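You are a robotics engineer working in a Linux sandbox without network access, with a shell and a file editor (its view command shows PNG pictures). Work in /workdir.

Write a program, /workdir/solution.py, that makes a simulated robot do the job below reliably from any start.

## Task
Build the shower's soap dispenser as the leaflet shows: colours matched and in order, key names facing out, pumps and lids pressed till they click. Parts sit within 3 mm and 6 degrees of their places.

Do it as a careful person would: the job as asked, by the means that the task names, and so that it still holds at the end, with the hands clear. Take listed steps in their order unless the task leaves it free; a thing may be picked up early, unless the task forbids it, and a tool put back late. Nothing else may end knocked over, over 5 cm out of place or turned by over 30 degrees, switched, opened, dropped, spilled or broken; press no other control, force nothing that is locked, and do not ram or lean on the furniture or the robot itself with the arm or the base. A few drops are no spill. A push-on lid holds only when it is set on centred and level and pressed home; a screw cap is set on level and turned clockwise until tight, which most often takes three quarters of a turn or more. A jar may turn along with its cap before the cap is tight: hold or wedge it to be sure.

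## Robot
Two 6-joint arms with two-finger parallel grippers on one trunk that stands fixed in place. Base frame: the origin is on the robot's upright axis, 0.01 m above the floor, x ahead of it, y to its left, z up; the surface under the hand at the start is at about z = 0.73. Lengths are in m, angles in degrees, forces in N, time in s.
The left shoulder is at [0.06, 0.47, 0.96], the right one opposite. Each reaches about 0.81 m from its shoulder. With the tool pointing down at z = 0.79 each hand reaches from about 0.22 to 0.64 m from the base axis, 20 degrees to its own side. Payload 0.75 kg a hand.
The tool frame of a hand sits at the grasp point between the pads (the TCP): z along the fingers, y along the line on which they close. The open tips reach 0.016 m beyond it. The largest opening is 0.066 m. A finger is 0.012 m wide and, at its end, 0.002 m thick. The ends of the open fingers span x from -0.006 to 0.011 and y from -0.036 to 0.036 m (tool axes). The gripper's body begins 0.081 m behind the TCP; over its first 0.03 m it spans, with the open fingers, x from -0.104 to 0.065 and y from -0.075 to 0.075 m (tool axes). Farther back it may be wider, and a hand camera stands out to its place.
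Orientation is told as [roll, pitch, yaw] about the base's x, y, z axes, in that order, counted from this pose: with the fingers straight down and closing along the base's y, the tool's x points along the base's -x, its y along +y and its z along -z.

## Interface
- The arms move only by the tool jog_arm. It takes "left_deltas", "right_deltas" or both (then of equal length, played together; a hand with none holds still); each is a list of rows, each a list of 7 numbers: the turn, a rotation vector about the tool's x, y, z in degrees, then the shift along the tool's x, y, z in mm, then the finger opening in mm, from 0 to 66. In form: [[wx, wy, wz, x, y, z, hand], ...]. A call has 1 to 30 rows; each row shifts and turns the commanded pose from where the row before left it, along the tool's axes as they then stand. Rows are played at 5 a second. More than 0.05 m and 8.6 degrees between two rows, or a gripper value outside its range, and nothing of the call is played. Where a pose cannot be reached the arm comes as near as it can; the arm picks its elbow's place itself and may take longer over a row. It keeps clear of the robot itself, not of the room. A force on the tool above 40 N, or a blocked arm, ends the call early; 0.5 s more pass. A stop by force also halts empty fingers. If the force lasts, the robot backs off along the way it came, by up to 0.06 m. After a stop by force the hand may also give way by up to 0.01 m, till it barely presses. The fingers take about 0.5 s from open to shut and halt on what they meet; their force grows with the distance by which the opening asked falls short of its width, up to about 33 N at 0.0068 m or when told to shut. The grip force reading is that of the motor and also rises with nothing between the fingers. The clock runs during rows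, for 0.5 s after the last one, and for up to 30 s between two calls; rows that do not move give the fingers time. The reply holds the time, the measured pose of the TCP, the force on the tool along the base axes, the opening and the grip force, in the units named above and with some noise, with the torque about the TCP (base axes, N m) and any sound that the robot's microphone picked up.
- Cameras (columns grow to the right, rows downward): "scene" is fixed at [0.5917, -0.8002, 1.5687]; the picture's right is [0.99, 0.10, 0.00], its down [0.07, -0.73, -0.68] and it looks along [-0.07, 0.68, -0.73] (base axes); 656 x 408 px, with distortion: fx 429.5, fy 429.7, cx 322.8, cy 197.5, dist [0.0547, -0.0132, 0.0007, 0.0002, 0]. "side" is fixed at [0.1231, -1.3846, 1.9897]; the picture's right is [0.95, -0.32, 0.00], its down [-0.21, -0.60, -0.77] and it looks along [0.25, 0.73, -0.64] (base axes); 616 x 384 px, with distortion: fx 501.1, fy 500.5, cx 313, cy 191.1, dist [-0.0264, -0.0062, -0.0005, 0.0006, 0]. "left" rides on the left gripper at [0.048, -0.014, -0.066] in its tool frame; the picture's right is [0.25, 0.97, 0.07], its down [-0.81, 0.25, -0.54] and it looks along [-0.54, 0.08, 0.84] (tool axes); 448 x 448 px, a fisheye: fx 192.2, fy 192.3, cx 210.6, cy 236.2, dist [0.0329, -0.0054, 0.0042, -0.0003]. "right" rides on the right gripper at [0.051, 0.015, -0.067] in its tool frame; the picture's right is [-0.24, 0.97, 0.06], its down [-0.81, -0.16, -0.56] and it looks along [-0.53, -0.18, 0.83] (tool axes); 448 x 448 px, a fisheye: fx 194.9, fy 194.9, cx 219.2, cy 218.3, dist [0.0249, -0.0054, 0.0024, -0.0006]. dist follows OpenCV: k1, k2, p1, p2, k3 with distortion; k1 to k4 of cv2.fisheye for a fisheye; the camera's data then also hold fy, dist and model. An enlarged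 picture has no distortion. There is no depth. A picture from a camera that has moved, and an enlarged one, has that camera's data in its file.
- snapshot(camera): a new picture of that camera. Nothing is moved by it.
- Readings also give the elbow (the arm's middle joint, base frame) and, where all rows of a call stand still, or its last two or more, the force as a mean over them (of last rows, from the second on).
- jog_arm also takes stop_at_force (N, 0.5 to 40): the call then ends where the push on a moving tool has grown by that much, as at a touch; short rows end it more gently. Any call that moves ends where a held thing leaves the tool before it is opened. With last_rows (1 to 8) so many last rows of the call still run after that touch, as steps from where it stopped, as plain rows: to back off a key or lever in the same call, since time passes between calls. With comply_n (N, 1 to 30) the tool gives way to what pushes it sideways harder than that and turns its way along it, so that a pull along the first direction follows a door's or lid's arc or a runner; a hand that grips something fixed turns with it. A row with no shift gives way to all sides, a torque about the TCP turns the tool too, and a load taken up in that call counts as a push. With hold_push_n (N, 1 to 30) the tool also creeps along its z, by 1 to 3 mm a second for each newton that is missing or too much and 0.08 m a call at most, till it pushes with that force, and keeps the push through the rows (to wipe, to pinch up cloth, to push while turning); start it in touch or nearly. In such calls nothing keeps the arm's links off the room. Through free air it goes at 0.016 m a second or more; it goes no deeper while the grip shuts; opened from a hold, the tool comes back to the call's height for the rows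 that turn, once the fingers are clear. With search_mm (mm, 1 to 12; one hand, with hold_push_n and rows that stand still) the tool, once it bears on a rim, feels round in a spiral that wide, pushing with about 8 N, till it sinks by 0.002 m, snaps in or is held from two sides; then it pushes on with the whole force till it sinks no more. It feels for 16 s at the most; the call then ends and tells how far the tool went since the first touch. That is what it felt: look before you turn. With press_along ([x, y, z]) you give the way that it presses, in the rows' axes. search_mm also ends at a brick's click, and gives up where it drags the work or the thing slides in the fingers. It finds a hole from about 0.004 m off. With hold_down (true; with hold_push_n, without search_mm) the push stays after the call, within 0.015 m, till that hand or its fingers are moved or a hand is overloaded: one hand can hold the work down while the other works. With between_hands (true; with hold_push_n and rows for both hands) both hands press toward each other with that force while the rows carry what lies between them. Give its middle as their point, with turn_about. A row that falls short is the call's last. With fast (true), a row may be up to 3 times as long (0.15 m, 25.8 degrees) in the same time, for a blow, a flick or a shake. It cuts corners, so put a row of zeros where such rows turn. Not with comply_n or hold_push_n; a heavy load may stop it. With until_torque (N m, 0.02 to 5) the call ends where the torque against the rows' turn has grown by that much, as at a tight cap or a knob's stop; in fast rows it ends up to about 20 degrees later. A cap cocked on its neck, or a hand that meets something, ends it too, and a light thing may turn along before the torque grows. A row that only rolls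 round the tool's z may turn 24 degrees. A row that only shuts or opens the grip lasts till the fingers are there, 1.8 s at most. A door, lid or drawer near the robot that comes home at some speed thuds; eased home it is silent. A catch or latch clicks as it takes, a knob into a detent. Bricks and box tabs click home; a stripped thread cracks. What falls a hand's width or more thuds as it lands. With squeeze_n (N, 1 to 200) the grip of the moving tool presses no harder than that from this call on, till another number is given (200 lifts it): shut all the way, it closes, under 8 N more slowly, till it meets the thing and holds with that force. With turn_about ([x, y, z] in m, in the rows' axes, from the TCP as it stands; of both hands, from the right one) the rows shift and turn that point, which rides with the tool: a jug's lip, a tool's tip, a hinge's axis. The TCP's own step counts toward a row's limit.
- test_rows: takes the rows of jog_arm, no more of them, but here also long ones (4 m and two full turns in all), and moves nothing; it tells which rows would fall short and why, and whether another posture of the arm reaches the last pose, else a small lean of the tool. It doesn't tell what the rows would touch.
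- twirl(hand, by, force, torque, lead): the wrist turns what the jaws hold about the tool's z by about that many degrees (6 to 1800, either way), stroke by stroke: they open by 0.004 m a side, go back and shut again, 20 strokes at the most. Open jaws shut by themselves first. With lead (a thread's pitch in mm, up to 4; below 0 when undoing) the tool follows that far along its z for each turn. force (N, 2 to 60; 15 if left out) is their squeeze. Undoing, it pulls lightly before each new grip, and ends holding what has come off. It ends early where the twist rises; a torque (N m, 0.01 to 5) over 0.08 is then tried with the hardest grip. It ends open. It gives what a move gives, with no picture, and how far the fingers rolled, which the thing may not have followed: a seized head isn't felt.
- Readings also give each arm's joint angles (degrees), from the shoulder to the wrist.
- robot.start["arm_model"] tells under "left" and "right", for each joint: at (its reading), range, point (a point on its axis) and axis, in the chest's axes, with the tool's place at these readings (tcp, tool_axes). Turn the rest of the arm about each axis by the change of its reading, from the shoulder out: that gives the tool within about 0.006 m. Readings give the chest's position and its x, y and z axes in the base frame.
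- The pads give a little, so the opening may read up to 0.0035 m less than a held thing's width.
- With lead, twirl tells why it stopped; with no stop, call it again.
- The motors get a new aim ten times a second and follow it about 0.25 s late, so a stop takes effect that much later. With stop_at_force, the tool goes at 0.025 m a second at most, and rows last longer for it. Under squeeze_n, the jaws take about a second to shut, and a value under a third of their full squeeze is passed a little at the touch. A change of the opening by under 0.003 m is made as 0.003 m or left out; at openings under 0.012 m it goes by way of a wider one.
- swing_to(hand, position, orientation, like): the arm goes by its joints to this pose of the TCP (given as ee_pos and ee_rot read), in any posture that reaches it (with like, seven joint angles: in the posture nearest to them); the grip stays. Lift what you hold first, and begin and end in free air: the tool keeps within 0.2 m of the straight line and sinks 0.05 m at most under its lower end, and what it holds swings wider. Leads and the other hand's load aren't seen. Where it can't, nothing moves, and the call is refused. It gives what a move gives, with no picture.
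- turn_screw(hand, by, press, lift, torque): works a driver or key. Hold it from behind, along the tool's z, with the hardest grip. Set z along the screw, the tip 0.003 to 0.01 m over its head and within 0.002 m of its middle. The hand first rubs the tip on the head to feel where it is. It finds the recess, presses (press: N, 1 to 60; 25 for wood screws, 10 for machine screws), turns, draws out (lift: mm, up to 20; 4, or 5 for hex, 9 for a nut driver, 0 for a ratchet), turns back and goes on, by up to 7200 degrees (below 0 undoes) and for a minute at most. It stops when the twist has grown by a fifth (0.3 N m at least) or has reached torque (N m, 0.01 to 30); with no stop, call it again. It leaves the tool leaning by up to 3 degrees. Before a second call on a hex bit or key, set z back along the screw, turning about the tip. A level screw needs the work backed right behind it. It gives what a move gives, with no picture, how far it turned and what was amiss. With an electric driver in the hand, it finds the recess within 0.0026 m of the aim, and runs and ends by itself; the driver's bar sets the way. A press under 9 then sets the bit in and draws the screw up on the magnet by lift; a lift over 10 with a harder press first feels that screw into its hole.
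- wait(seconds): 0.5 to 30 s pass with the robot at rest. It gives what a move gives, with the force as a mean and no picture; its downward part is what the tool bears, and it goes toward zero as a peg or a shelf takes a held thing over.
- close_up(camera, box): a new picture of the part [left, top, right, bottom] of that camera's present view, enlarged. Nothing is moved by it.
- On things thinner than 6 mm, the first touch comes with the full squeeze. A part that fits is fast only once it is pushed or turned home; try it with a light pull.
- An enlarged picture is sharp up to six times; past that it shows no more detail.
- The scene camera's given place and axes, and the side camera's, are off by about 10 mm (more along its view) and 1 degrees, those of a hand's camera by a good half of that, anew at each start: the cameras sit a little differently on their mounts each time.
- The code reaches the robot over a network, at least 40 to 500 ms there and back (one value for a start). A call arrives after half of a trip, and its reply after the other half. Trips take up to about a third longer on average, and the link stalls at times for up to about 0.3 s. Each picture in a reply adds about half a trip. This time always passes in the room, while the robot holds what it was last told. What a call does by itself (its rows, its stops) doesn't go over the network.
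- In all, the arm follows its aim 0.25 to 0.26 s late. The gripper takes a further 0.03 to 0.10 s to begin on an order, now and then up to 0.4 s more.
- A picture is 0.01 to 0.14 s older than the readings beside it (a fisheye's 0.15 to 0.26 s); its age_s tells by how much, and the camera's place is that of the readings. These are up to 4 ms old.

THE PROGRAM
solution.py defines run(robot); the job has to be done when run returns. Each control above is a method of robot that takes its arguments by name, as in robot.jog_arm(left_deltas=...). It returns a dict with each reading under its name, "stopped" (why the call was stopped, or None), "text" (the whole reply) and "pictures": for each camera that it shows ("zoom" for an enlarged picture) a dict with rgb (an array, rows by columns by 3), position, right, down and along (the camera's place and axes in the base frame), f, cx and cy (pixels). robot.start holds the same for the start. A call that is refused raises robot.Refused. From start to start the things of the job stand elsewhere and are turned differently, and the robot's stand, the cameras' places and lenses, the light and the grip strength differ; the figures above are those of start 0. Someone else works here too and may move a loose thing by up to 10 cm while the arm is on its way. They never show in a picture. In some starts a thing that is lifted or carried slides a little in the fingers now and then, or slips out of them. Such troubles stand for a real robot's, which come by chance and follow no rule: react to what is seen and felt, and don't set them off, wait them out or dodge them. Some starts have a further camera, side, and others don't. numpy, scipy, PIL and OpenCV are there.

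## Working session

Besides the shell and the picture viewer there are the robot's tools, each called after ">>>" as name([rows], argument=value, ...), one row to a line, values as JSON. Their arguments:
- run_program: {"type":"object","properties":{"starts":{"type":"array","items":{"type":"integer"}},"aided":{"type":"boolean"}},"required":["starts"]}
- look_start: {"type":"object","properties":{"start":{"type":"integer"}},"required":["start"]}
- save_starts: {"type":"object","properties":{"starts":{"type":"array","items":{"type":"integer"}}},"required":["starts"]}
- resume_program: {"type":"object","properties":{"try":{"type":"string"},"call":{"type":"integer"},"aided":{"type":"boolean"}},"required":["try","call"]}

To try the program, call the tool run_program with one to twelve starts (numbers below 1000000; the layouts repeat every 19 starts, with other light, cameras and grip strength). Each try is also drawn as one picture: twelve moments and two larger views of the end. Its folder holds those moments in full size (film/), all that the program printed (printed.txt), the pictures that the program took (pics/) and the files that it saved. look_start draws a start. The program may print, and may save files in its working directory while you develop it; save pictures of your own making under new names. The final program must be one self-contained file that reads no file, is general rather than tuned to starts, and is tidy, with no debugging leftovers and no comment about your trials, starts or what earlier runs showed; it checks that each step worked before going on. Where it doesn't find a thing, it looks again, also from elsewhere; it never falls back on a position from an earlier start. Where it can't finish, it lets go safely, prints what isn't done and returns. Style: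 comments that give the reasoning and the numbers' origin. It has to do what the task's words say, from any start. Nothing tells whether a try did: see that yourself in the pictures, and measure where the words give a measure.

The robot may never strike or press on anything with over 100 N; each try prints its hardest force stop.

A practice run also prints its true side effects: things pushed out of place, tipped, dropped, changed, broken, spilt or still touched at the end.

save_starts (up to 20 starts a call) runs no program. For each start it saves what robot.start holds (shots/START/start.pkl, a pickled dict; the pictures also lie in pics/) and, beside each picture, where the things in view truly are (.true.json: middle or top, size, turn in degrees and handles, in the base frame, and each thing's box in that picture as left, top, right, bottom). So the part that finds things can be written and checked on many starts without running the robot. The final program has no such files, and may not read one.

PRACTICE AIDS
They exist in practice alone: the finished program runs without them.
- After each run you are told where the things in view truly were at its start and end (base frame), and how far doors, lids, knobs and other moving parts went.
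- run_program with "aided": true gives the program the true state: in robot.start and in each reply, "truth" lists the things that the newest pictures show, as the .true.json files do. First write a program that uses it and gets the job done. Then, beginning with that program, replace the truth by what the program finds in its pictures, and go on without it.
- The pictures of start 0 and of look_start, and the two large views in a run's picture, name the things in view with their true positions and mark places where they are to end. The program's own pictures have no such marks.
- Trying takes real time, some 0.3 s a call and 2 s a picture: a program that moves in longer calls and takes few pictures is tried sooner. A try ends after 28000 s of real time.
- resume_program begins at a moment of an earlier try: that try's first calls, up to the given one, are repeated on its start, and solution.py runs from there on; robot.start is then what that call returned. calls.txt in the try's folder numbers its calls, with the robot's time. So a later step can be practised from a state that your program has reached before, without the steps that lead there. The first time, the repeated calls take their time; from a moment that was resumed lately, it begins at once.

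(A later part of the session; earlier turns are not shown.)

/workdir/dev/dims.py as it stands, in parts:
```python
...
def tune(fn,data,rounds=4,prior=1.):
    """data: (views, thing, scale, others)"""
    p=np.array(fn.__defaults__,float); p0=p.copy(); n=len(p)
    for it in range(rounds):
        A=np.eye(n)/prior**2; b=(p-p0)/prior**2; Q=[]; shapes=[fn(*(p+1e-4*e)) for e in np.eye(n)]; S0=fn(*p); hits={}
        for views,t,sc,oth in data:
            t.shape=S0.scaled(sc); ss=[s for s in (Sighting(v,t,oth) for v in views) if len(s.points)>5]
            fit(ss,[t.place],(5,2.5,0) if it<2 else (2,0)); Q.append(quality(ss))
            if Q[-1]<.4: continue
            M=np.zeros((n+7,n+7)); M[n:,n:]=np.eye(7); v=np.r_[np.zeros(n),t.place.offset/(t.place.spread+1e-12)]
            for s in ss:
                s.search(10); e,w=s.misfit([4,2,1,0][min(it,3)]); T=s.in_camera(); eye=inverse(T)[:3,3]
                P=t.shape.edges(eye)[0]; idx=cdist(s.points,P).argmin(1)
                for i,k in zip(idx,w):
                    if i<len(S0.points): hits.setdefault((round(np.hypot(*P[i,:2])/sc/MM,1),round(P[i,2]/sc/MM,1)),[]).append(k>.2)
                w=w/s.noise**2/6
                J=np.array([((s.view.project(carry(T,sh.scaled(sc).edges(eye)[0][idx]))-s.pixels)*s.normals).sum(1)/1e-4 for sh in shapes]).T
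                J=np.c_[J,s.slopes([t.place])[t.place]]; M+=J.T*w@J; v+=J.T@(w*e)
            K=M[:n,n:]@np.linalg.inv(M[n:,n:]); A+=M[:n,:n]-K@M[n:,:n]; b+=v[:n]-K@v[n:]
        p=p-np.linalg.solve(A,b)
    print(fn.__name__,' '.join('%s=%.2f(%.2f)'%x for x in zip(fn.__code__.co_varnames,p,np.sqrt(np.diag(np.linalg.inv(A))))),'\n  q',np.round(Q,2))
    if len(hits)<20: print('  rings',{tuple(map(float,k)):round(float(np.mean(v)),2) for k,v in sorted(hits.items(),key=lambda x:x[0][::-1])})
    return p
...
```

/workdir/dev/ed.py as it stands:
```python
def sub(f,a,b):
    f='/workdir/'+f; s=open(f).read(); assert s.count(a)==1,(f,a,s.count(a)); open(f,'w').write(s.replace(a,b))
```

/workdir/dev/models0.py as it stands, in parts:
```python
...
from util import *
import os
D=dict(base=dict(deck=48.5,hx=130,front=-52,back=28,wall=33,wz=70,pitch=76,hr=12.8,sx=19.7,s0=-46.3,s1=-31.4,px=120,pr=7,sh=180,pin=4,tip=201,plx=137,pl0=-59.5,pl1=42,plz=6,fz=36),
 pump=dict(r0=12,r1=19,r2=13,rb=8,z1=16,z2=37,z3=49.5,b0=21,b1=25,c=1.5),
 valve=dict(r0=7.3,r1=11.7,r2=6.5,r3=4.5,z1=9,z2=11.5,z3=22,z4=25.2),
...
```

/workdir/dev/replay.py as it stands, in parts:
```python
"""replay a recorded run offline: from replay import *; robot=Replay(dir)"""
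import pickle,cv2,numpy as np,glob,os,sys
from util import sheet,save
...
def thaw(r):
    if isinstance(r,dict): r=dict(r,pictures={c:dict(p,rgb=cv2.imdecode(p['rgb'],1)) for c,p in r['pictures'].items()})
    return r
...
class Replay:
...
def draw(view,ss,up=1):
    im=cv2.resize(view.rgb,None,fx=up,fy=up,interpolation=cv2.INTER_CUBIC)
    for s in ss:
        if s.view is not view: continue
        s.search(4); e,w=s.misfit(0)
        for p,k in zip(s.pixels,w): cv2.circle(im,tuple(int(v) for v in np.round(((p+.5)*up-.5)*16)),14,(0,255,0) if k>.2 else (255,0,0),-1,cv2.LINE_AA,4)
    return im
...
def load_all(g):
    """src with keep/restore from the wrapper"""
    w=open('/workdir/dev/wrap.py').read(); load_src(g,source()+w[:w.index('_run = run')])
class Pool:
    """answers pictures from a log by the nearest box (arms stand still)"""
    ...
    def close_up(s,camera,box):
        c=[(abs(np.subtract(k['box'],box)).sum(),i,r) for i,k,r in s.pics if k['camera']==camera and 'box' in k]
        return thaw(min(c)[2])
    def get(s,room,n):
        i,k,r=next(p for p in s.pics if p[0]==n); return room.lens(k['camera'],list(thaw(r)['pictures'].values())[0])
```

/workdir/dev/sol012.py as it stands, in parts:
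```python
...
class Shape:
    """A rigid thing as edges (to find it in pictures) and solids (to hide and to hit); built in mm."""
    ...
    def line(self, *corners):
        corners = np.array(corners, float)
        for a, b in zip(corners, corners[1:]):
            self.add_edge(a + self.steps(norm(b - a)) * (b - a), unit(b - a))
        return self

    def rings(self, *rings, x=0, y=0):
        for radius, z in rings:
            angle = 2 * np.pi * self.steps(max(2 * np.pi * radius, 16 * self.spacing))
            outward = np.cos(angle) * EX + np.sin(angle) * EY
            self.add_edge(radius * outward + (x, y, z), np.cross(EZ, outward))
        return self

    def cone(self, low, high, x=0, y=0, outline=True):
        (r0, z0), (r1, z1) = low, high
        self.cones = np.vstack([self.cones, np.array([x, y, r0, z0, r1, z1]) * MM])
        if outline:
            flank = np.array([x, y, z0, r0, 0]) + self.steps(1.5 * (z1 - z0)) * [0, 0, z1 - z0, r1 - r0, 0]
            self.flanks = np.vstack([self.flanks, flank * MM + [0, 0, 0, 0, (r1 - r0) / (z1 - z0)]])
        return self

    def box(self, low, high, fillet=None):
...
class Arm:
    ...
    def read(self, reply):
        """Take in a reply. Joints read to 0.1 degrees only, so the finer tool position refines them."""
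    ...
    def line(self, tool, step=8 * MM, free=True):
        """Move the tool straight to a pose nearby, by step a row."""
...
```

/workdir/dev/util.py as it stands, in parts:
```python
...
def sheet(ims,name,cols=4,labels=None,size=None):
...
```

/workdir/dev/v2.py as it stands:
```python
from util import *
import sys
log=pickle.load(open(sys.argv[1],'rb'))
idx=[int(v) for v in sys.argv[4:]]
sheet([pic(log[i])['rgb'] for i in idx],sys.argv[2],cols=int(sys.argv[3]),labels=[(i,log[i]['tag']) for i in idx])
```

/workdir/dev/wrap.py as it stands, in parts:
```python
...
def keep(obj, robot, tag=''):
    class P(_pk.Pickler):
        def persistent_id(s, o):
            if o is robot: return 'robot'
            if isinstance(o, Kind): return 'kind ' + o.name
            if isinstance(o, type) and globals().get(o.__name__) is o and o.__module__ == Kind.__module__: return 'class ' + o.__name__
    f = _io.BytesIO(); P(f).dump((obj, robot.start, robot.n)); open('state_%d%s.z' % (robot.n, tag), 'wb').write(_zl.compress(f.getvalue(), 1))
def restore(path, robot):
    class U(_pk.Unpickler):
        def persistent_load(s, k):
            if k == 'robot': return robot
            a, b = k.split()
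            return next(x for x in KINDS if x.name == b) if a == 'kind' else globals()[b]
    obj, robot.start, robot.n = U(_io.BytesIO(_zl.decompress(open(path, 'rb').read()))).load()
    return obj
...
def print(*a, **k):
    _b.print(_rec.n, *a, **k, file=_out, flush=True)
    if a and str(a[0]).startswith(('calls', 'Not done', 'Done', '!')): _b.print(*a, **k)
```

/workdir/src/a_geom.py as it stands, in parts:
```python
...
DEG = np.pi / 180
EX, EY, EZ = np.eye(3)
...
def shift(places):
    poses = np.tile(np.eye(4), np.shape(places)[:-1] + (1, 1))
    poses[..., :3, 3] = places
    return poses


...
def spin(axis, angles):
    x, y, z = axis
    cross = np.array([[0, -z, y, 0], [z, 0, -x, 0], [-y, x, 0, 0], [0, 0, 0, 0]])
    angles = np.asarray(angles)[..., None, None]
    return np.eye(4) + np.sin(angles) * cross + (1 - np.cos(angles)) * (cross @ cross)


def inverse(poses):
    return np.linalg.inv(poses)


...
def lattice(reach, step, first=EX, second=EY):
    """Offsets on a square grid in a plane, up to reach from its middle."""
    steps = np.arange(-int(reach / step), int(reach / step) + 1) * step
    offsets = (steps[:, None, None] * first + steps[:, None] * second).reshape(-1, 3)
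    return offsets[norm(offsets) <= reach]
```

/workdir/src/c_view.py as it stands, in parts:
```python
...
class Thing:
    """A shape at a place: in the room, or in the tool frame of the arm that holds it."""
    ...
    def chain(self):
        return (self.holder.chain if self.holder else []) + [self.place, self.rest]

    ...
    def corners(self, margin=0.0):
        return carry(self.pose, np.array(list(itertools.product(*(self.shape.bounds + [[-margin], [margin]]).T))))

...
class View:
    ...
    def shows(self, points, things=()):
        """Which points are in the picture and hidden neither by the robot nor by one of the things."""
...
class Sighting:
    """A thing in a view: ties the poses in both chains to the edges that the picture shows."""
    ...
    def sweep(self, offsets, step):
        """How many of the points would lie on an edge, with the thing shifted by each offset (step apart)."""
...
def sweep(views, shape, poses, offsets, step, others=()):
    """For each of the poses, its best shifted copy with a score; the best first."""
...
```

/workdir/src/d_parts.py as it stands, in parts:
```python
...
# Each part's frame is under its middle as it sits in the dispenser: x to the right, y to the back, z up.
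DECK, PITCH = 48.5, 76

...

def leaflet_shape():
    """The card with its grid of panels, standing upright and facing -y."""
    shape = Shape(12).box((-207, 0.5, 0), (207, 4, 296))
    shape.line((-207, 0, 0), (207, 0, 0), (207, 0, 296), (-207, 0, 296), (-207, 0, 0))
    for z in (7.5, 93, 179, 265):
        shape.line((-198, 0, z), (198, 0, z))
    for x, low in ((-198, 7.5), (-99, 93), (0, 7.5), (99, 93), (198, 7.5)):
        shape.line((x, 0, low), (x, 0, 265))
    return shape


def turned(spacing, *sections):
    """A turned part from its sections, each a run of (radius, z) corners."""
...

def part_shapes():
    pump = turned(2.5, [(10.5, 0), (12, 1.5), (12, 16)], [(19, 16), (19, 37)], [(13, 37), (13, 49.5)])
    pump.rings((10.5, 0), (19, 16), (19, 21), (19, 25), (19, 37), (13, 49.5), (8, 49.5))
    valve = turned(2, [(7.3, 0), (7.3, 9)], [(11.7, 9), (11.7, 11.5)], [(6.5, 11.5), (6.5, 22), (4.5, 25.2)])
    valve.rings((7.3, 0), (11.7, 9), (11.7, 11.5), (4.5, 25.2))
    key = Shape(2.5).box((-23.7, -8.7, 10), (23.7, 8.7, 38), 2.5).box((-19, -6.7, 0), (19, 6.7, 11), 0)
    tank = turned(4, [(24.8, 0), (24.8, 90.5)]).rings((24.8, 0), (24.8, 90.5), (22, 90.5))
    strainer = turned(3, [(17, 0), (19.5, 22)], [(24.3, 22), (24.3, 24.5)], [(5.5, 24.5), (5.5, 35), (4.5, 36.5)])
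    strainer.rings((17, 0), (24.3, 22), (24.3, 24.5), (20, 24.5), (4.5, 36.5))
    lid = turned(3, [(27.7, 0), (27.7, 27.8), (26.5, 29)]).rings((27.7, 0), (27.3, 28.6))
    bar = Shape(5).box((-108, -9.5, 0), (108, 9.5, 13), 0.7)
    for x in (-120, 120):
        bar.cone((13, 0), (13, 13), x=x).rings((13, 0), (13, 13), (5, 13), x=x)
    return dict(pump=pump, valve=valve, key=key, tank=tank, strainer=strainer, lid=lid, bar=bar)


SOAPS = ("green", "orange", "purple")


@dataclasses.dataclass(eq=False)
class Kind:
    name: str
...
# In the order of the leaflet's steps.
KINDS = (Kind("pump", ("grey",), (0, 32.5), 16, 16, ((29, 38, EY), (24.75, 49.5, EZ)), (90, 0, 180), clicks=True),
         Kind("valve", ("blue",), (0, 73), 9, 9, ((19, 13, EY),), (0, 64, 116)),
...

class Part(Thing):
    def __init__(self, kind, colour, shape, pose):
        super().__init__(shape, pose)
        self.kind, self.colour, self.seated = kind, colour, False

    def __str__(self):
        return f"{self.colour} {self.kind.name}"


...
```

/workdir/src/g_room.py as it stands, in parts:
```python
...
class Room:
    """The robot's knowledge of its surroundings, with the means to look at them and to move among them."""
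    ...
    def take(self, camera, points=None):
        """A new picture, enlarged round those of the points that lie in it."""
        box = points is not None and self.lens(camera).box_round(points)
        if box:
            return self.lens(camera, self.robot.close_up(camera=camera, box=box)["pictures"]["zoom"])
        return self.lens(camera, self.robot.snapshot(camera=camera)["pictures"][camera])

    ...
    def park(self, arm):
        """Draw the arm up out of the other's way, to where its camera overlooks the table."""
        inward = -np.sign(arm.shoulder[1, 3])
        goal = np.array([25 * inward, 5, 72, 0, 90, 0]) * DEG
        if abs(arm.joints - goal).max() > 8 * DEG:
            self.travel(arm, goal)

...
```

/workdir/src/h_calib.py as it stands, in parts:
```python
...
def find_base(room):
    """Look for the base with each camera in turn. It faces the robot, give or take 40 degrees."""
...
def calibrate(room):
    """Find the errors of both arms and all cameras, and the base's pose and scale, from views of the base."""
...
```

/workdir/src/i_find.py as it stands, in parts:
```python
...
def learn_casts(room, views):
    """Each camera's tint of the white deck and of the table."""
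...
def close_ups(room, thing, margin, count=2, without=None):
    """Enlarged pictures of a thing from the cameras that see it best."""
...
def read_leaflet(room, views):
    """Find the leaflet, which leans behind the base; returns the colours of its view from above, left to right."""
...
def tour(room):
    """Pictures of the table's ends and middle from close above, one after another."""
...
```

View /workdir/pics/a.png

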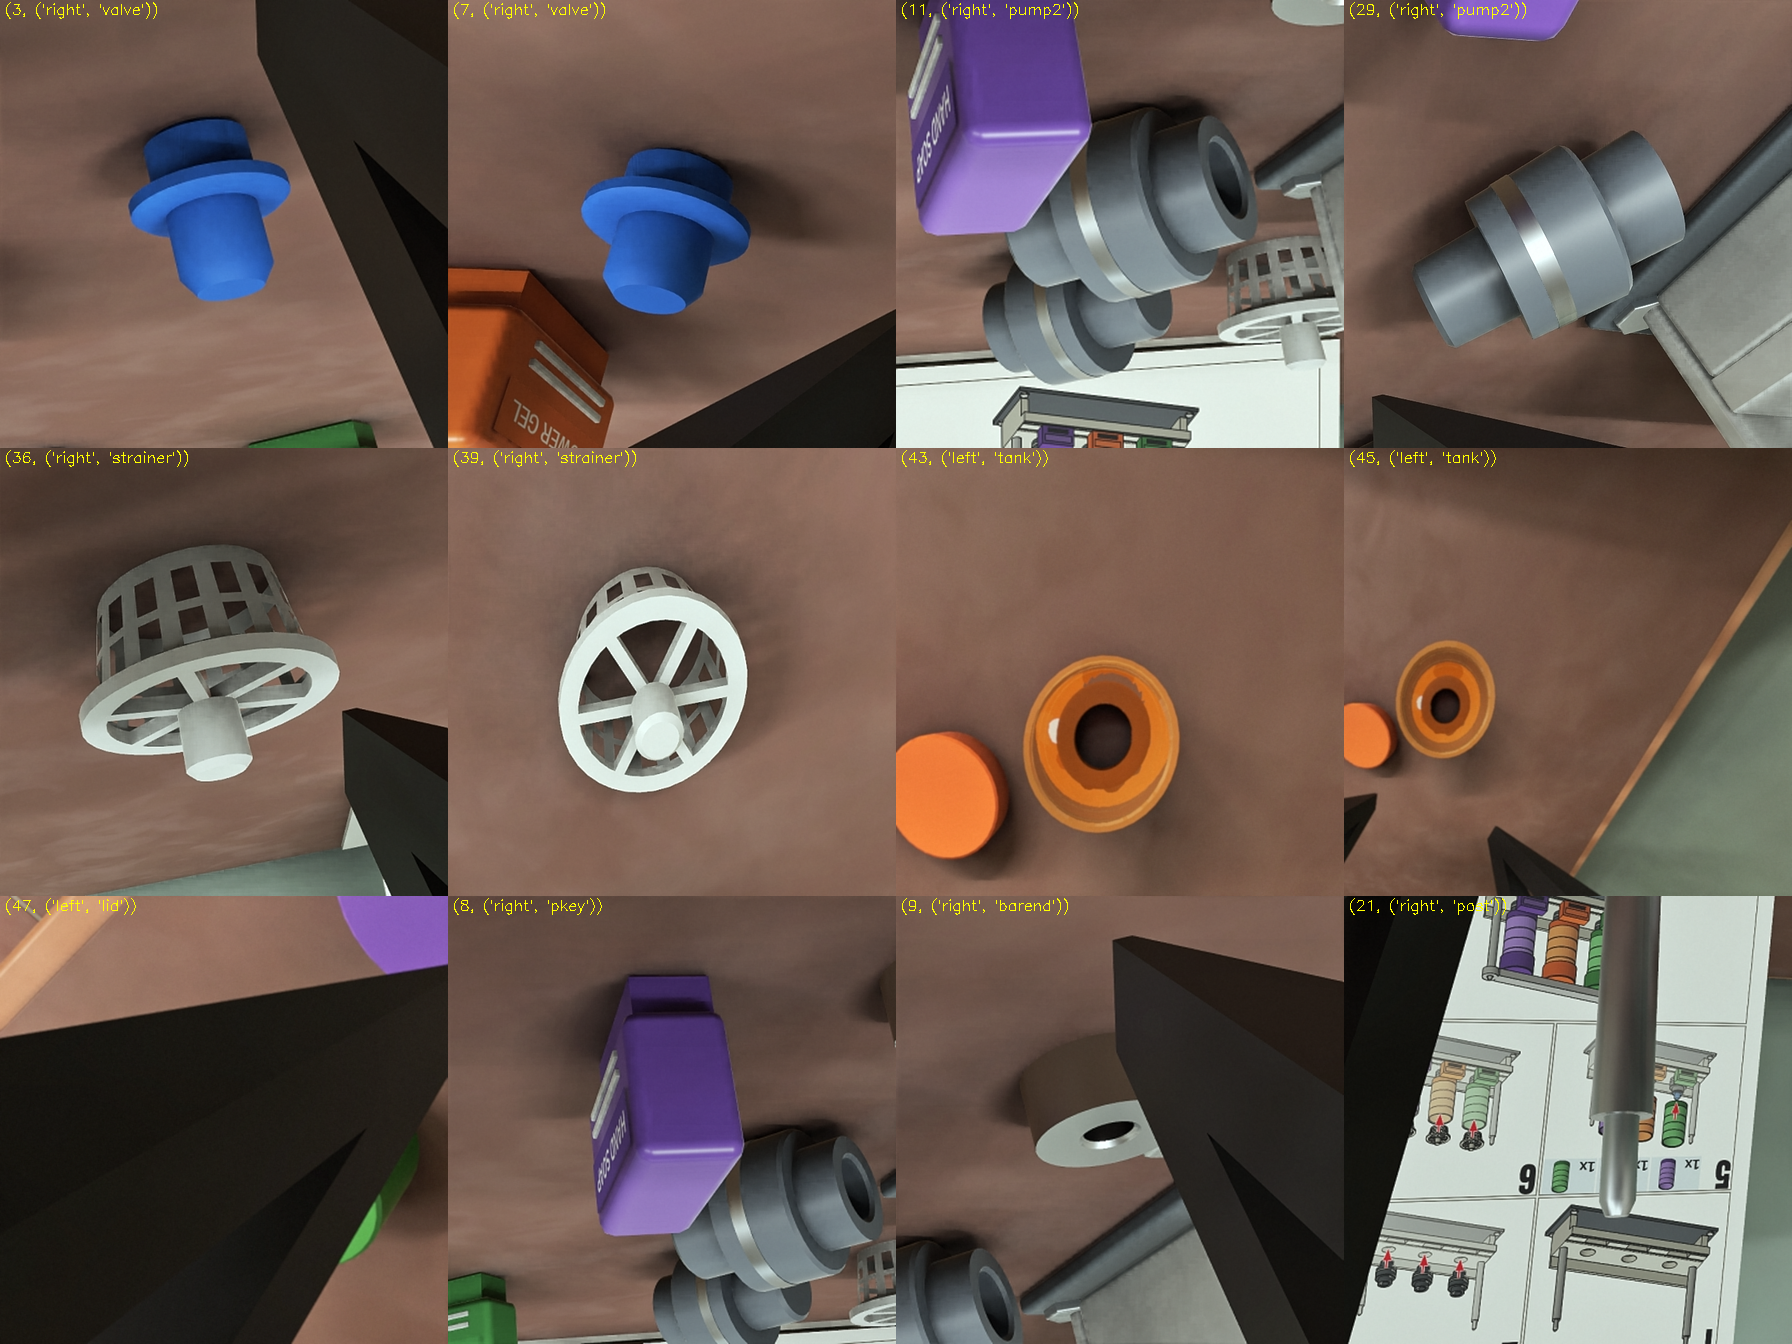

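```bash
cd /workdir && sed -i 's/p=np.array(fn.__defaults__,float); p0/p=np.array(fn.__defaults__,float); p+=np.random.default_rng(0).uniform(.001,.02,len(p)); p0/' dev/dims.py && time python3 dev/dims.py
```

```text
3 valve 0.81; 4 key 0.84; 5 key 0.12; 7 valve 0.82; 8 key 0.8; 11 pump 0.7; 26 pump 0.77; 27 pump 0.74; 29 pump 0.63; 30 pump 0.3; 31 key 0.88; 32 valve 0.53; 34 strainer 0.83; 36 strainer 0.8; 37 valve 0.75; 39 strainer 0.78; 
pump rs=12.37(0.04) c=1.27(0.06) z1=16.95(0.05) b0=22.70(0.06) b1=26.59(0.05) z2=37.95(0.05) c2=0.88(0.05) rn=13.30(0.05) rb=8.01(1.00) rc=8.89(0.14) 
  q [0.77 0.89 0.85 0.87 0.8  0.78 0.84 0.74 0.72 0.64 0.64]
  rings {(11.2, 0.0): 0.75, (12.4, 1.2): 0.66, (12.4, 16.9): 0.79, (19.1, 16.9): 0.79, (19.1, 22.6): 0.73, (19.1, 26.5): 0.77, (19.1, 37.0): 0.76, (13.3, 37.9): 0.9, (18.2, 37.9): 0.84, (8.9, 49.5): 0.88, (13.3, 49.5): 0.77}
valve rs=7.60(0.07) c=0.94(0.11) z1=10.62(0.09) z2=11.55(0.07) rk=6.54(0.03) z3=22.12(0.12) rt=4.86(0.04) 
  q [0.77 0.75 0.5  0.64 0.78 0.79 0.73 0.77 0.68 0.45 0.57 0.76 0.58 0.59 0.63 0.53 0.56]
  rings {(6.5, 0.0): 0.82, (7.6, 1.0): 0.64, (11.7, 10.5): 0.79, (6.5, 11.6): 0.71, (11.7, 11.6): 0.8, (6.5, 22.2): 0.4, (4.9, 24.8): 0.63}
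key d=9.40(0.05) z=10.12(0.13) f=2.79(0.13) tx=19.32(0.07) ty=6.94(0.07) 
  q [0.69 0.82 0.89 0.9  0.83 0.81 0.84 0.83 0.84 0.78 0.79 0.7  0.8  0.89 0.65 0.84 0.88 0.69]
  rings {}
tank R=24.81(0.02) ri=22.44(0.04) 
  q [0.9  0.9  0.88 0.9  0.9  0.82 0.9  0.85 0.86 0.74 0.76]
  rings {(24.8, 0.0): 0.79, (22.4, 90.6): 0.84, (24.8, 90.6): 0.89}
strainer r0=17.13(0.07) r1=20.49(0.28) z1=20.93(0.11) z2=23.85(0.09) ri=19.41(0.04) rk=6.09(0.04) z3=35.21(0.12) rt=5.08(0.07) 
  q [0.88 0.88 0.86 0.87 0.82 0.72 0.82 0.65 0.79]
  rings {(17.1, 0.0): 0.88, (24.3, 21.1): 0.9, (19.4, 23.9): 0.72, (24.3, 23.9): 0.9, (6.1, 35.3): 0.79, (5.2, 36.7): 0.7}
lid R=27.96(0.02) c=0.86(0.04) 
  q [0.88 0.9  0.84 0.83 0.89]
  rings {(27.9, 0.0): 0.83, (27.9, 28.0): 0.91, (27.1, 28.8): 0.91}
real	0m36.746s
user	0m34.348s
sys	0m2.564s
```

View /workdir/pics/a.png

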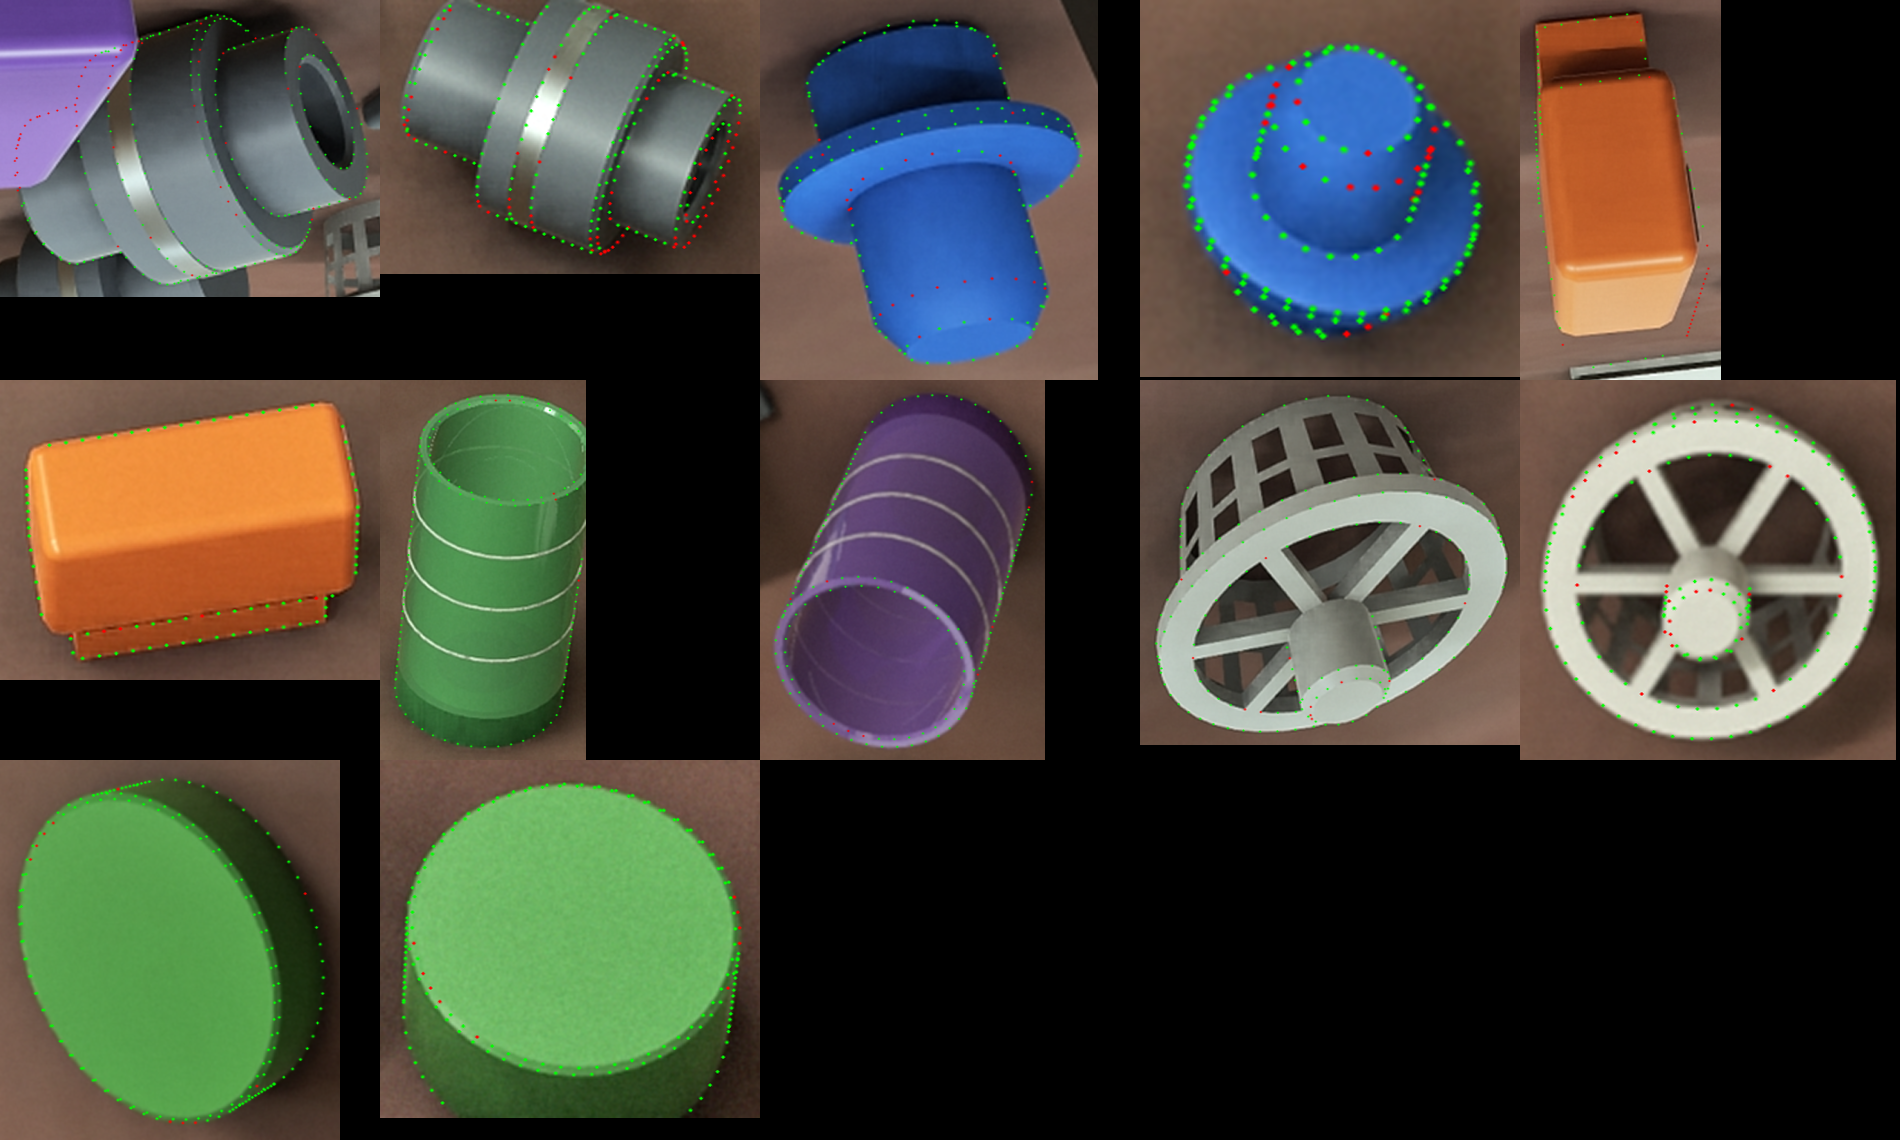

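```bash
cd /workdir/dev; python3 v2.py ../runs/009_start0/log.pkl ../pics/b.png 4 10 14 18 19 24 41 53 54
```

```text
(no output)
```

View /workdir/pics/b.png

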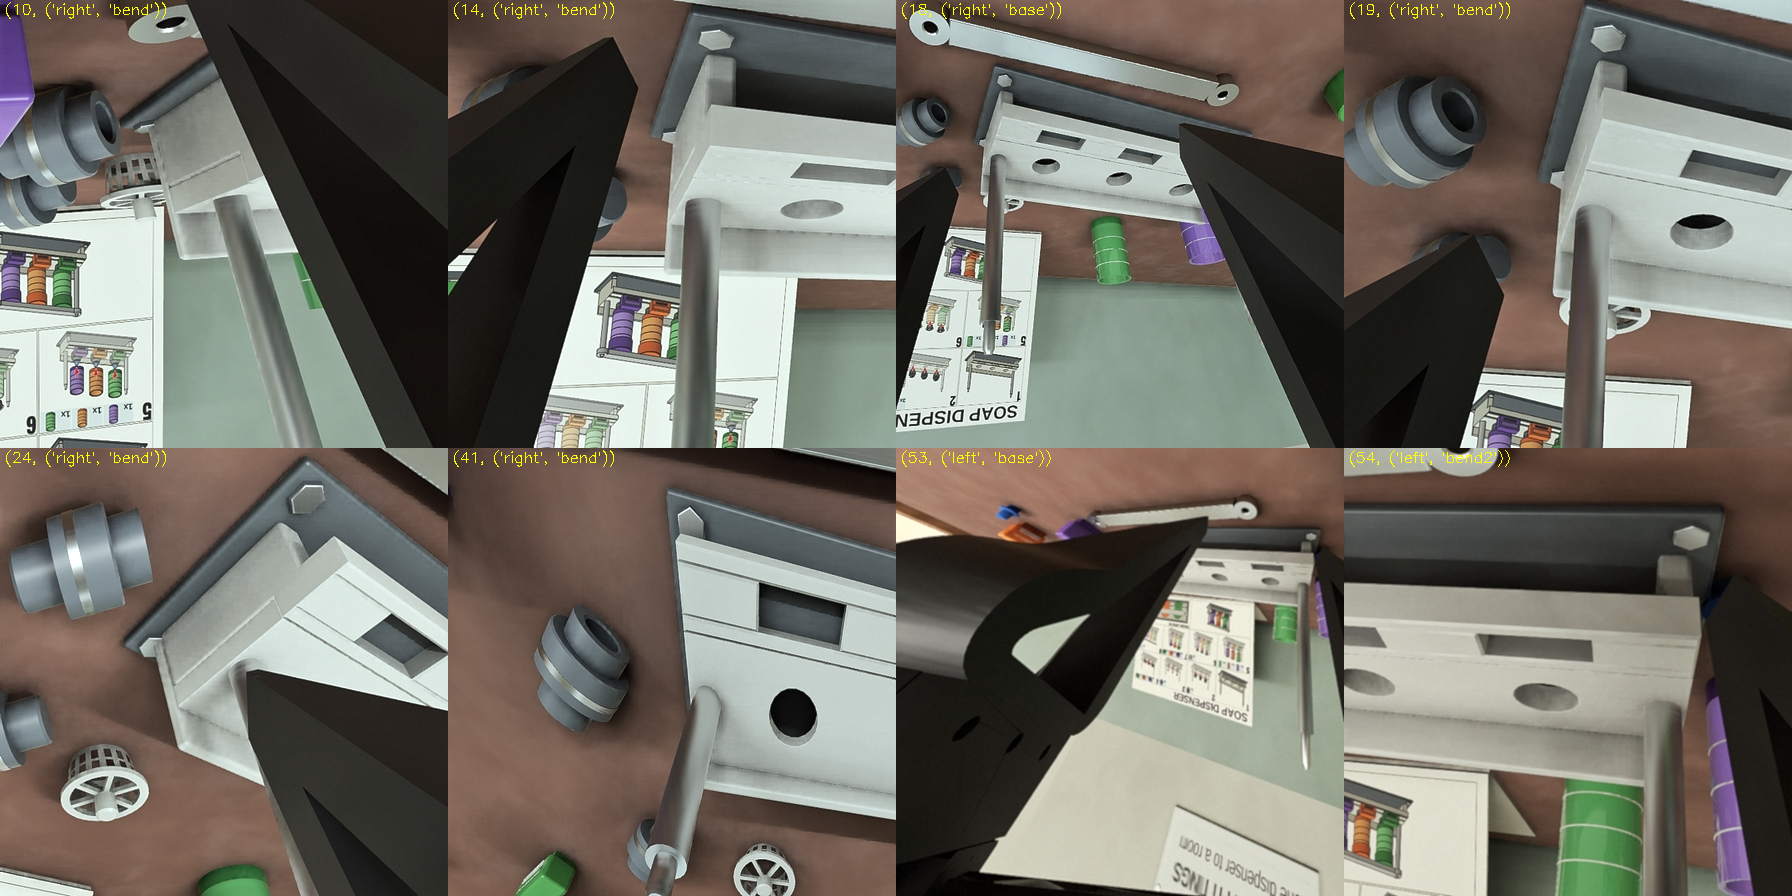

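```bash
cd /workdir && cat > dev/dims2.py <<'E'
from dims import *
import dims
def base(px=137,py0=-59.5,py1=42,pz=6,wx=130,wy0=28,wy1=33,wz=70,fy=-52,dz=36,D=48.5,sx=19.7,s0=-46.3,s1=-31.4,rh=12.8,X=120,rp=7,zp=180,rq=4,zq=197,zt=201,rt=2,yp=0,f1=1,f2=1):
    shape = Shape(5).box((-px, py0, 0), (px, py1, pz), f1).box((-wx, wy0, pz), (wx, wy1, wz), f2)
    shape.box((-wx, fy, dz), (wx, wy0, D)).box((-wx, -33, pz), (wx, wy0, dz+2))
    shape.line((-wx, wy0, D), (-wx, fy, D), (wx, fy, D), (wx, wy0, D)).line((-wx, fy, dz), (wx, fy, dz))
    for x in (-76.26, 0, 76.26):
        slot = [(x - sx, s0, D), (x + sx, s0, D), (x + sx, s1, D), (x - sx, s1, D)]
        shape.rings((rh, D), x=x).line(*slot, slot[0])
    for x in (-X, X):
        shape.cone((rp, D), (rp, zp), x=x,y=yp).cone((rq, zp), (rq, zq), x=x,y=yp).cone((rq, zq), (rt, zt), x=x,y=yp).rings((rp, zp), (rt, zt), x=x,y=yp)
    return shape
def tank(a=32,b=49,c=66,d=12):
    return turned(4,[(24.8,0),(24.8,90.6)]).rings((24.8,0),(24.8,90.6),(22.4,90.6),*[(24.9,z) for z in (a,b,c,d)])
def leaf(w=207,h=296,x0=-198,x1=-99,x2=0,x3=99,x4=198,z0=7.5,z1=93,z2=179,z3=265):
    shape = Shape(12).box((-w, 0.5, 0), (w, 4, h)).line((-w, 0, 0), (w, 0, 0), (w, 0, h), (-w, 0, h), (-w, 0, 0))
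    for z in (z0,z1,z2,z3): shape.line((x0, 0, z), (x4, 0, z))
    for x, low in ((x0, z0), (x1,z1), (x2,z0), (x3,z1), (x4,z0)): shape.line((x, 0, low), (x, 0, z3))
    return shape
D=dict(base=[],bar=[],tank=[],leaf=[]); fit0=dims.fit; last=[]
def hook(s,*a): last[:]=s; fit0(s,*a)
for st in (0,3,8,10,11):
    robot=Replay(f'runs/014_start{st}'); room=Room(robot); dims.fit=hook
    try:
        for arm in room.arms.values(): room.park(arm)
        room.base=find_base(room); wide=calibrate(room)
    except End as e: print(st,e); continue
    V=[s.view for s in last]; dims.fit=fit0; print(st,room.scale)
    for v in V: D['base'].append(([v],Thing(room.base.shape,room.base.pose,2,10),room.scale,[]))
    for t in robot.start['truth']:
        name=t['name'].split()[-1]
        if name in D:
            sh=room.shapes[name]; pose=shift([*t['centre'][:2],room.table])@spin(EZ,t['yaw']*DEG)
            vs=[v for v in V if v.shows(Thing(sh,pose).corners(),[room.base]).mean()>.4]
            if len(vs)>2: D[name].append((vs,Thing(sh,sweep(vs,sh,[pose],lattice(.015,.001),.001,[room.base])[0][1],2,3),room.scale,[room.base]))
for k in ('base','bar','tank'): tune(globals()[k],D[k],5,2.)
sheet([draw(vs[0],[Sighting(vs[0],t,o)],2) for vs,t,sc,o in D['base'][2:4]],'pics/a.png',2)
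E
time python3 dev/dims2.py
```

```text
base scene 0.86 1.0 [0.507 0.011 0.74 ]
0 0.9877195973406064
base scene 0.83 0.92 [0.433 0.337 0.741]
lock right 0.62 [-0.1 -0.9 -0.2  9.2  1.  -7.3]
3 0.9955593044830374
base scene 0.79 1.0 [ 0.533 -0.033  0.746]
8 diverged at 27: close_up left vs jog_arm None
base scene 0.86 1.0 [0.486 0.22  0.74 ]
10 0.9917267856747297
base scene 0.83 1.0 [0.473 0.253 0.743]
lock left 0.63 [ -1.    1.8   1.1 -17.8  -1.5  -7.7]
11 1.005858395983922
base px=138.30(0.08) py0=-59.40(0.07) py1=43.27(0.10) pz=4.31(0.35) wx=128.89(0.06) wy0=28.52(0.08) wy1=34.25(0.07) wz=66.62(0.20) fy=-51.96(0.05) dz=32.45(0.20) D=46.93(0.20) sx=19.22(0.04) s0=-46.23(0.05) s1=-30.85(0.05) rh=12.37(0.03) X=120.12(0.05) rp=6.47(0.01) zp=179.57(0.22) rq=3.72(0.03) zq=195.60(0.42) zt=198.68(0.22) rt=2.30(0.04) yp=0.04(0.05) f1=4.10(0.35) f2=1.92(0.18) 
  q [0.89 0.94 0.83 0.84 0.84 0.87 0.87 0.72 0.87 0.88 0.85 0.89 0.85 0.88 0.91 0.87 0.89 0.81 0.86 0.89 0.84 0.9  0.87 0.88 0.86 0.86 0.79 0.83 0.86 0.84 0.83 0.86 0.91 0.87 0.85 0.89 0.89 0.87 0.9
 0.84 0.88 0.82 0.85 0.85 0.85 0.81 0.81 0.86 0.89 0.9  0.84 0.86 0.86 0.89 0.91 0.88 0.88 0.86 0.86 0.86 0.88 0.84 0.88 0.89]
bar w=9.77(0.04) h=14.83(0.10) z0=-0.05(0.12) x=120.34(0.05) ri=4.04(0.04) rc=4.27(0.04) 
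  q [0.82 0.77 0.85 0.77]
tank a=32.10(0.07) b=51.19(0.06) c=70.38(0.06) d=11.36(0.07) 
  q [0.83 0.86 0.81 0.61 0.8  0.83 0.69 0.8  0.52 0.77]
  rings {(24.8, 0.0): 0.79, (24.9, 11.3): 0.87, (24.9, 32.1): 0.82, (24.9, 51.1): 0.84, (24.9, 70.3): 0.83, (22.4, 90.6): 0.7, (24.8, 90.6): 0.77}
real	1m18.024s
user	1m46.171s
sys	0m0.619s
```

```bash
cd /workdir && cat > /tmp/e.py <<'E'
import sys; sys.path.insert(0,'dev')
from ed import sub
s=open('src/d_parts.py').read()
a=s.index('DECK, PITCH'); b=s.index('def leaflet_shape')
s=s[:a]+'''DECK, PITCH = 47.5, 76.26


def base_shape():
    shape = Shape(5).box((-138, -59.2, 0), (138, 43, 4.8), 1.9).box((-128.8, 28.5, 4.8), (128.8, 34.2, 67.1), 1.9)
    shape.box((-128.8, -51.9, 33.1), (128.8, 28.5, DECK)).box((-128.8, -33, 4.8), (128.8, 28.5, 35))
    shape.line((-128.8, 28.5, DECK), (-128.8, -51.9, DECK), (128.8, -51.9, DECK), (128.8, 28.5, DECK))
    shape.line((-128.8, -51.9, 33.1), (128.8, -51.9, 33.1))
    for x in (-PITCH, 0, PITCH):
        slot = [(x - 19.3, -46.3, DECK), (x + 19.3, -46.3, DECK), (x + 19.3, -30.9, DECK), (x - 19.3, -30.9, DECK)]
        shape.rings((12.5, DECK), x=x).line(*slot, slot[0])
    for x in (-120.1, 120.1):
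        shape.cone((6.5, DECK), (6.5, 180.1), x=x).cone((3.75, 180.1), (3.75, 196.2), x=x)
        shape.cone((3.75, 196.2), (2.3, 199.2), x=x).rings((6.5, 180.1), (2.3, 199.2), x=x)
    return shape


'''+s[b:]
a=s.index('def part_shapes'); b=s.index('SOAPS =')
s=s[:a]+'''def part_shapes():
    pump = turned(2.5, [(11.1, 0), (12.4, 1.3), (12.4, 17)], [(19.05, 17), (19.05, 37.1), (18.2, 38)],
                  [(13.3, 38), (13.3, 49.5)])
    pump.rings((11.1, 0), (12.4, 1.3), (12.4, 17), (19.05, 17), (19.05, 22.7), (19.05, 26.6), (19.05, 37.1),
               (18.2, 38), (13.3, 38), (13.3, 49.5), (8.9, 49.5))
    valve = turned(2, [(6.6, 0), (7.6, 1), (7.6, 10.5)], [(11.7, 10.5), (11.7, 11.5)],
                   [(6.6, 11.5), (6.6, 22.1), (4.8, 24.8)])
    valve.rings((6.6, 0), (7.6, 1), (11.7, 10.5), (11.7, 11.5), (6.6, 11.5), (4.8, 24.8))
    key = Shape(2.5).box((-23.8, -9.45, 10.1), (23.8, 9.45, 38.1), 2.8).box((-19.2, -6.9, 0), (19.2, 6.9, 11), 0)
    tank = turned(4, [(24.8, 0), (24.8, 90.6)])
    tank.rings((22.4, 90.6), *[(24.8, z) for z in (0, 11.4, 32.1, 51.2, 70.3, 90.6)])
    strainer = turned(3, [(17.1, 0), (20.4, 21)], [(24.3, 21), (24.3, 23.85)], [(6.1, 23.85), (6.1, 35.3), (5.1, 36.7)])
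    strainer.rings((17.1, 0), (24.3, 21), (24.3, 23.85), (19.4, 23.85), (6.1, 35.3), (5.1, 36.7))
    lid = turned(3, [(27.9, 0), (27.9, 27.9), (27, 28.8)]).rings((27.9, 0), (27.9, 27.9), (27, 28.8))
    bar = Shape(5).box((-108, -9.7, 0), (108, 9.7, 13.4), 0.7)
    for x in (-120.1, 120.1):
        bar.cone((12.9, 0), (12.9, 13.4), x=x).rings((12.9, 0), (12.9, 13.4), (4.5, 0), (4.5, 13.4), x=x)
    return dict(pump=pump, valve=valve, key=key, tank=tank, strainer=strainer, lid=lid, bar=bar)


'''+s[b:]
a=s.index('KINDS = ('); b=s.index('class Part')
s=s[:a]+'''KINDS = (Kind("pump", ("grey",), (0, 30.5), 17, 17, ((30, 38.1, EY), (24.75, 49.5, EZ)), (90, 0, 180), clicks=True),
         Kind("valve", ("blue",), (0, 69.5), 10.5, 10.5, ((19, 13.2, EY),), (0, 68, 116)),
         Kind("key", SOAPS, (-38.6, 37.4), 10, 10, ((26, 18.9, EY), (26, 47.6, EX)), (0, 90, 180, 270), round=False),
         Kind("tank", SOAPS, (0, 68.5), 12.5, 26, ((68, 49.6, EY),), (0, 90)),
         Kind("strainer", ("grey",), (0, 138.1), 21, 21, ((31.5, 12.2, EY),), (0, 71, 146)),
         Kind("lid", SOAPS, (0, 150), 12, 25, ((17, 55.8, EY),), (0, 90, 180), clicks=True),
         Kind("bar", ("grey",), (0, 180.1), 19, 19, ((8, 19.4, EY),), (0, 90), round=False))


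'''+s[b:]
open('src/d_parts.py','w').write(s)
sub('src/d_parts.py','''    """The card with its grid of panels, standing upright and facing -y."""
    shape = Shape(12).box((-207, 0.5, 0), (207, 4, 296))''','''    """The card with its grid of panels, upright and facing -y; the solid takes in the flap that props it."""
    shape = Shape(12).box((-207, 0.5, 0), (207, 250, 296))''')
E
python3 /tmp/e.py
cat > dev/t14.py <<'E'
# replay the survey up to the leaflet; keep (room, views)
from replay import *
load_all(globals())
class Loose(Replay):
    def jog_arm(s,**kw):
        n,k,r=next(s.it); s.n+=1; assert n=='jog_arm',n
        while True:
            e=next(s.it)
            if e[0]=='jog_arm' and e[1].keys()==k.keys(): r=e[2]; s.n+=1
            else: s.it=itertools.chain([e],s.it); return r
Room.route=lambda s,arm,goal,room:[goal]
for d in sys.argv[1:]:
    robot=Loose('runs/'+d); room=Room(robot)
    for arm in room.arms.values(): room.park(arm)
    room.base=find_base(room); views=calibrate(room)+list(tour(room)); views+=[room.take(c) for c in [*room.arms,*room.fixed]]
    learn_casts(room,views); os.chdir('/tmp'); keep((room,views),robot,'_'+d); os.chdir('/workdir'); print(d,robot.n,room.scale,room.table)
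E
export OMP_NUM_THREADS=1 OPENBLAS_NUM_THREADS=1; (python3 dev/t14.py 014_start{0,3,8} &  python3 dev/t14.py 014_start{10,11,16}; wait); ls /tmp/state*
```

```text
base scene 0.91 1.0 [0.486 0.22  0.74 ]
014_start10 86 0.9906841616213342 0.7353895210947983
base scene 0.88 1.0 [0.472 0.254 0.743]
014_start11 88 1.0092004012028202 0.7396338592659593
base scene 0.83 0.73 [0.479 0.071 0.741]
014_start16 89 1.019997671413657 0.7424065316691445
base scene 0.87 1.0 [0.506 0.012 0.74 ]
014_start0 89 0.991292057816573 0.7298604235888392
base scene 0.87 0.92 [0.433 0.339 0.74 ]
014_start3 87 0.9997889416053725 0.7460874119649846
base scene 0.81 1.0 [ 0.533 -0.032  0.746]
014_start8 88 1.0372571542650613 0.7423062365782147
/tmp/state_86_014_start10.z
/tmp/state_87_014_start3.z
/tmp/state_88_014_start11.z
/tmp/state_88_014_start8.z
/tmp/state_89_014_start0.z
/tmp/state_89_014_start16.z
```

```bash
cd /workdir && python3 - <<'E'
import sys; sys.path.insert(0,'dev')
from ed import sub
sub('dev/replay.py','''        return thaw(min(c)[2])
''','''        if c and min(c)[0]<.8*(box[2]-box[0]): return thaw(min(c)[2])
        r=[r for i,k,r in s.pics if k['camera']==camera and 'box' not in k][-1]
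        return dict(pictures=dict(zoom=thaw(r)['pictures'][camera]))
''')
sub('dev/replay.py','import pickle,cv2','import os\nos.environ.update(OMP_NUM_THREADS="1",OPENBLAS_NUM_THREADS="1")\nimport pickle,cv2')
E
cat > dev/t15.py <<'E'
from dims import *
exec(open('dev/dims2.py').read().split('D=dict')[0])
D=[];ims=[]
for f in sorted(glob.glob('/tmp/state_*')):
    n,d=f[11:-2].split('_',1); robot=Pool('runs/'+d,int(n)-4); room,views=restore(f,robot)
    read_leaflet(room,views); L=room.leaflet
    if L:
        vs=close_ups(room,L,.02); sc=1+L.place.offset[6]
        D.append((vs+views[-10:],Thing(L.shape,L.pose/[sc,sc,sc,1],2,5,.03),sc,[room.base])); ims.append(draw(vs[0],[Sighting(vs[0],L)]))
        print(Rotation.from_matrix((inverse(room.base.pose)@L.pose)[:3,:3]).as_euler('xyz',degrees=True).round(1))
tune(leaf,D,5,2.); print([round(d[2]*(1+d[1].place.offset[6]),3) for d in D]); sheet(ims,'pics/a.png',3)
E
python3 dev/t15.py
```

```text
leaflet 0.58 ['green', 'orange', 'purple'] [ 0.199  0.213 -0.   ] [ 0.008  0.002  0.01   0.009 -0.007  0.002  0.046]Traceback (most recent call last):
  File "/workdir/dev/t15.py", line 9, in <module>
    D.append((vs+views[-10:],Thing(L.shape,L.pose/[sc,sc,sc,1],2,5,.03),sc,[room.base])); ims.append(draw(vs[0],[Sighting(vs[0],L)]))
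                             ~~~~~^^^^^^^^^^^^^^^^^^^^^^^^^^^^^^^^^^^^^
TypeError: Thing.__init__() takes from 3 to 5 positional arguments but 6 were given
```

```bash
cd /workdir && sed -i 's/Thing(L.shape,L.pose\/\[sc,sc,sc,1\],2,5,.03),sc,\[room.base\]));/Thing(L.shape,L.pose\/[sc,sc,sc,1]),sc,[room.base])); D[-1][1].place.allow(2,5,.03);/' dev/t15.py; python3 dev/t15.py
```

```text
leaflet 0.58 ['green', 'orange', 'purple'] [ 0.199  0.213 -0.   ] [ 0.008  0.002  0.01   0.009 -0.007  0.002  0.046]
[-30.2   0.4   0.5]
leaflet 0.56 ['green', 'orange', 'purple'] [ 0.275  0.256 -0.002] [ 0.004  0.003  0.03   0.013 -0.004  0.001  0.052]
[-30.1   0.3   1.7]
leaflet 0.63 ['green', 'orange', 'purple'] [0.267 0.248 0.002] [ 0.003  0.017 -0.02  -0.002 -0.003 -0.003 -0.022]
[-31.    0.1  -5.1]
leaflet 0.46 ['green', 'orange', 'purple'] [ 0.231  0.25  -0.005] [ 0.001 -0.038 -0.046  0.012 -0.012  0.007  0.077]
leaflet 0.6 ['green', 'orange', 'purple'] [0.199 0.258 0.001] [-0.006  0.011  0.015 -0.006  0.001 -0.002 -0.009]
[-30.7  -0.1   4.9]
leaflet 0.45 ['green', 'green', 'green'] [ 0.283  0.217 -0.005] [-0.007 -0.012  0.019  0.003 -0.008 -0.002  0.009]
leaf w=204.54(0.67) h=294.28(0.96) x0=-204.44(0.68) x1=-99.96(0.39) x2=0.07(0.17) x3=97.47(0.37) x4=200.96(0.67) z0=0.23(0.12) z1=91.59(0.32) z2=178.13(0.59) z3=264.80(0.86) 
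  q [0.73 0.72 0.79 0.76]
[np.float64(1.049), np.float64(1.065), np.float64(0.986), np.float64(1.0)]
```

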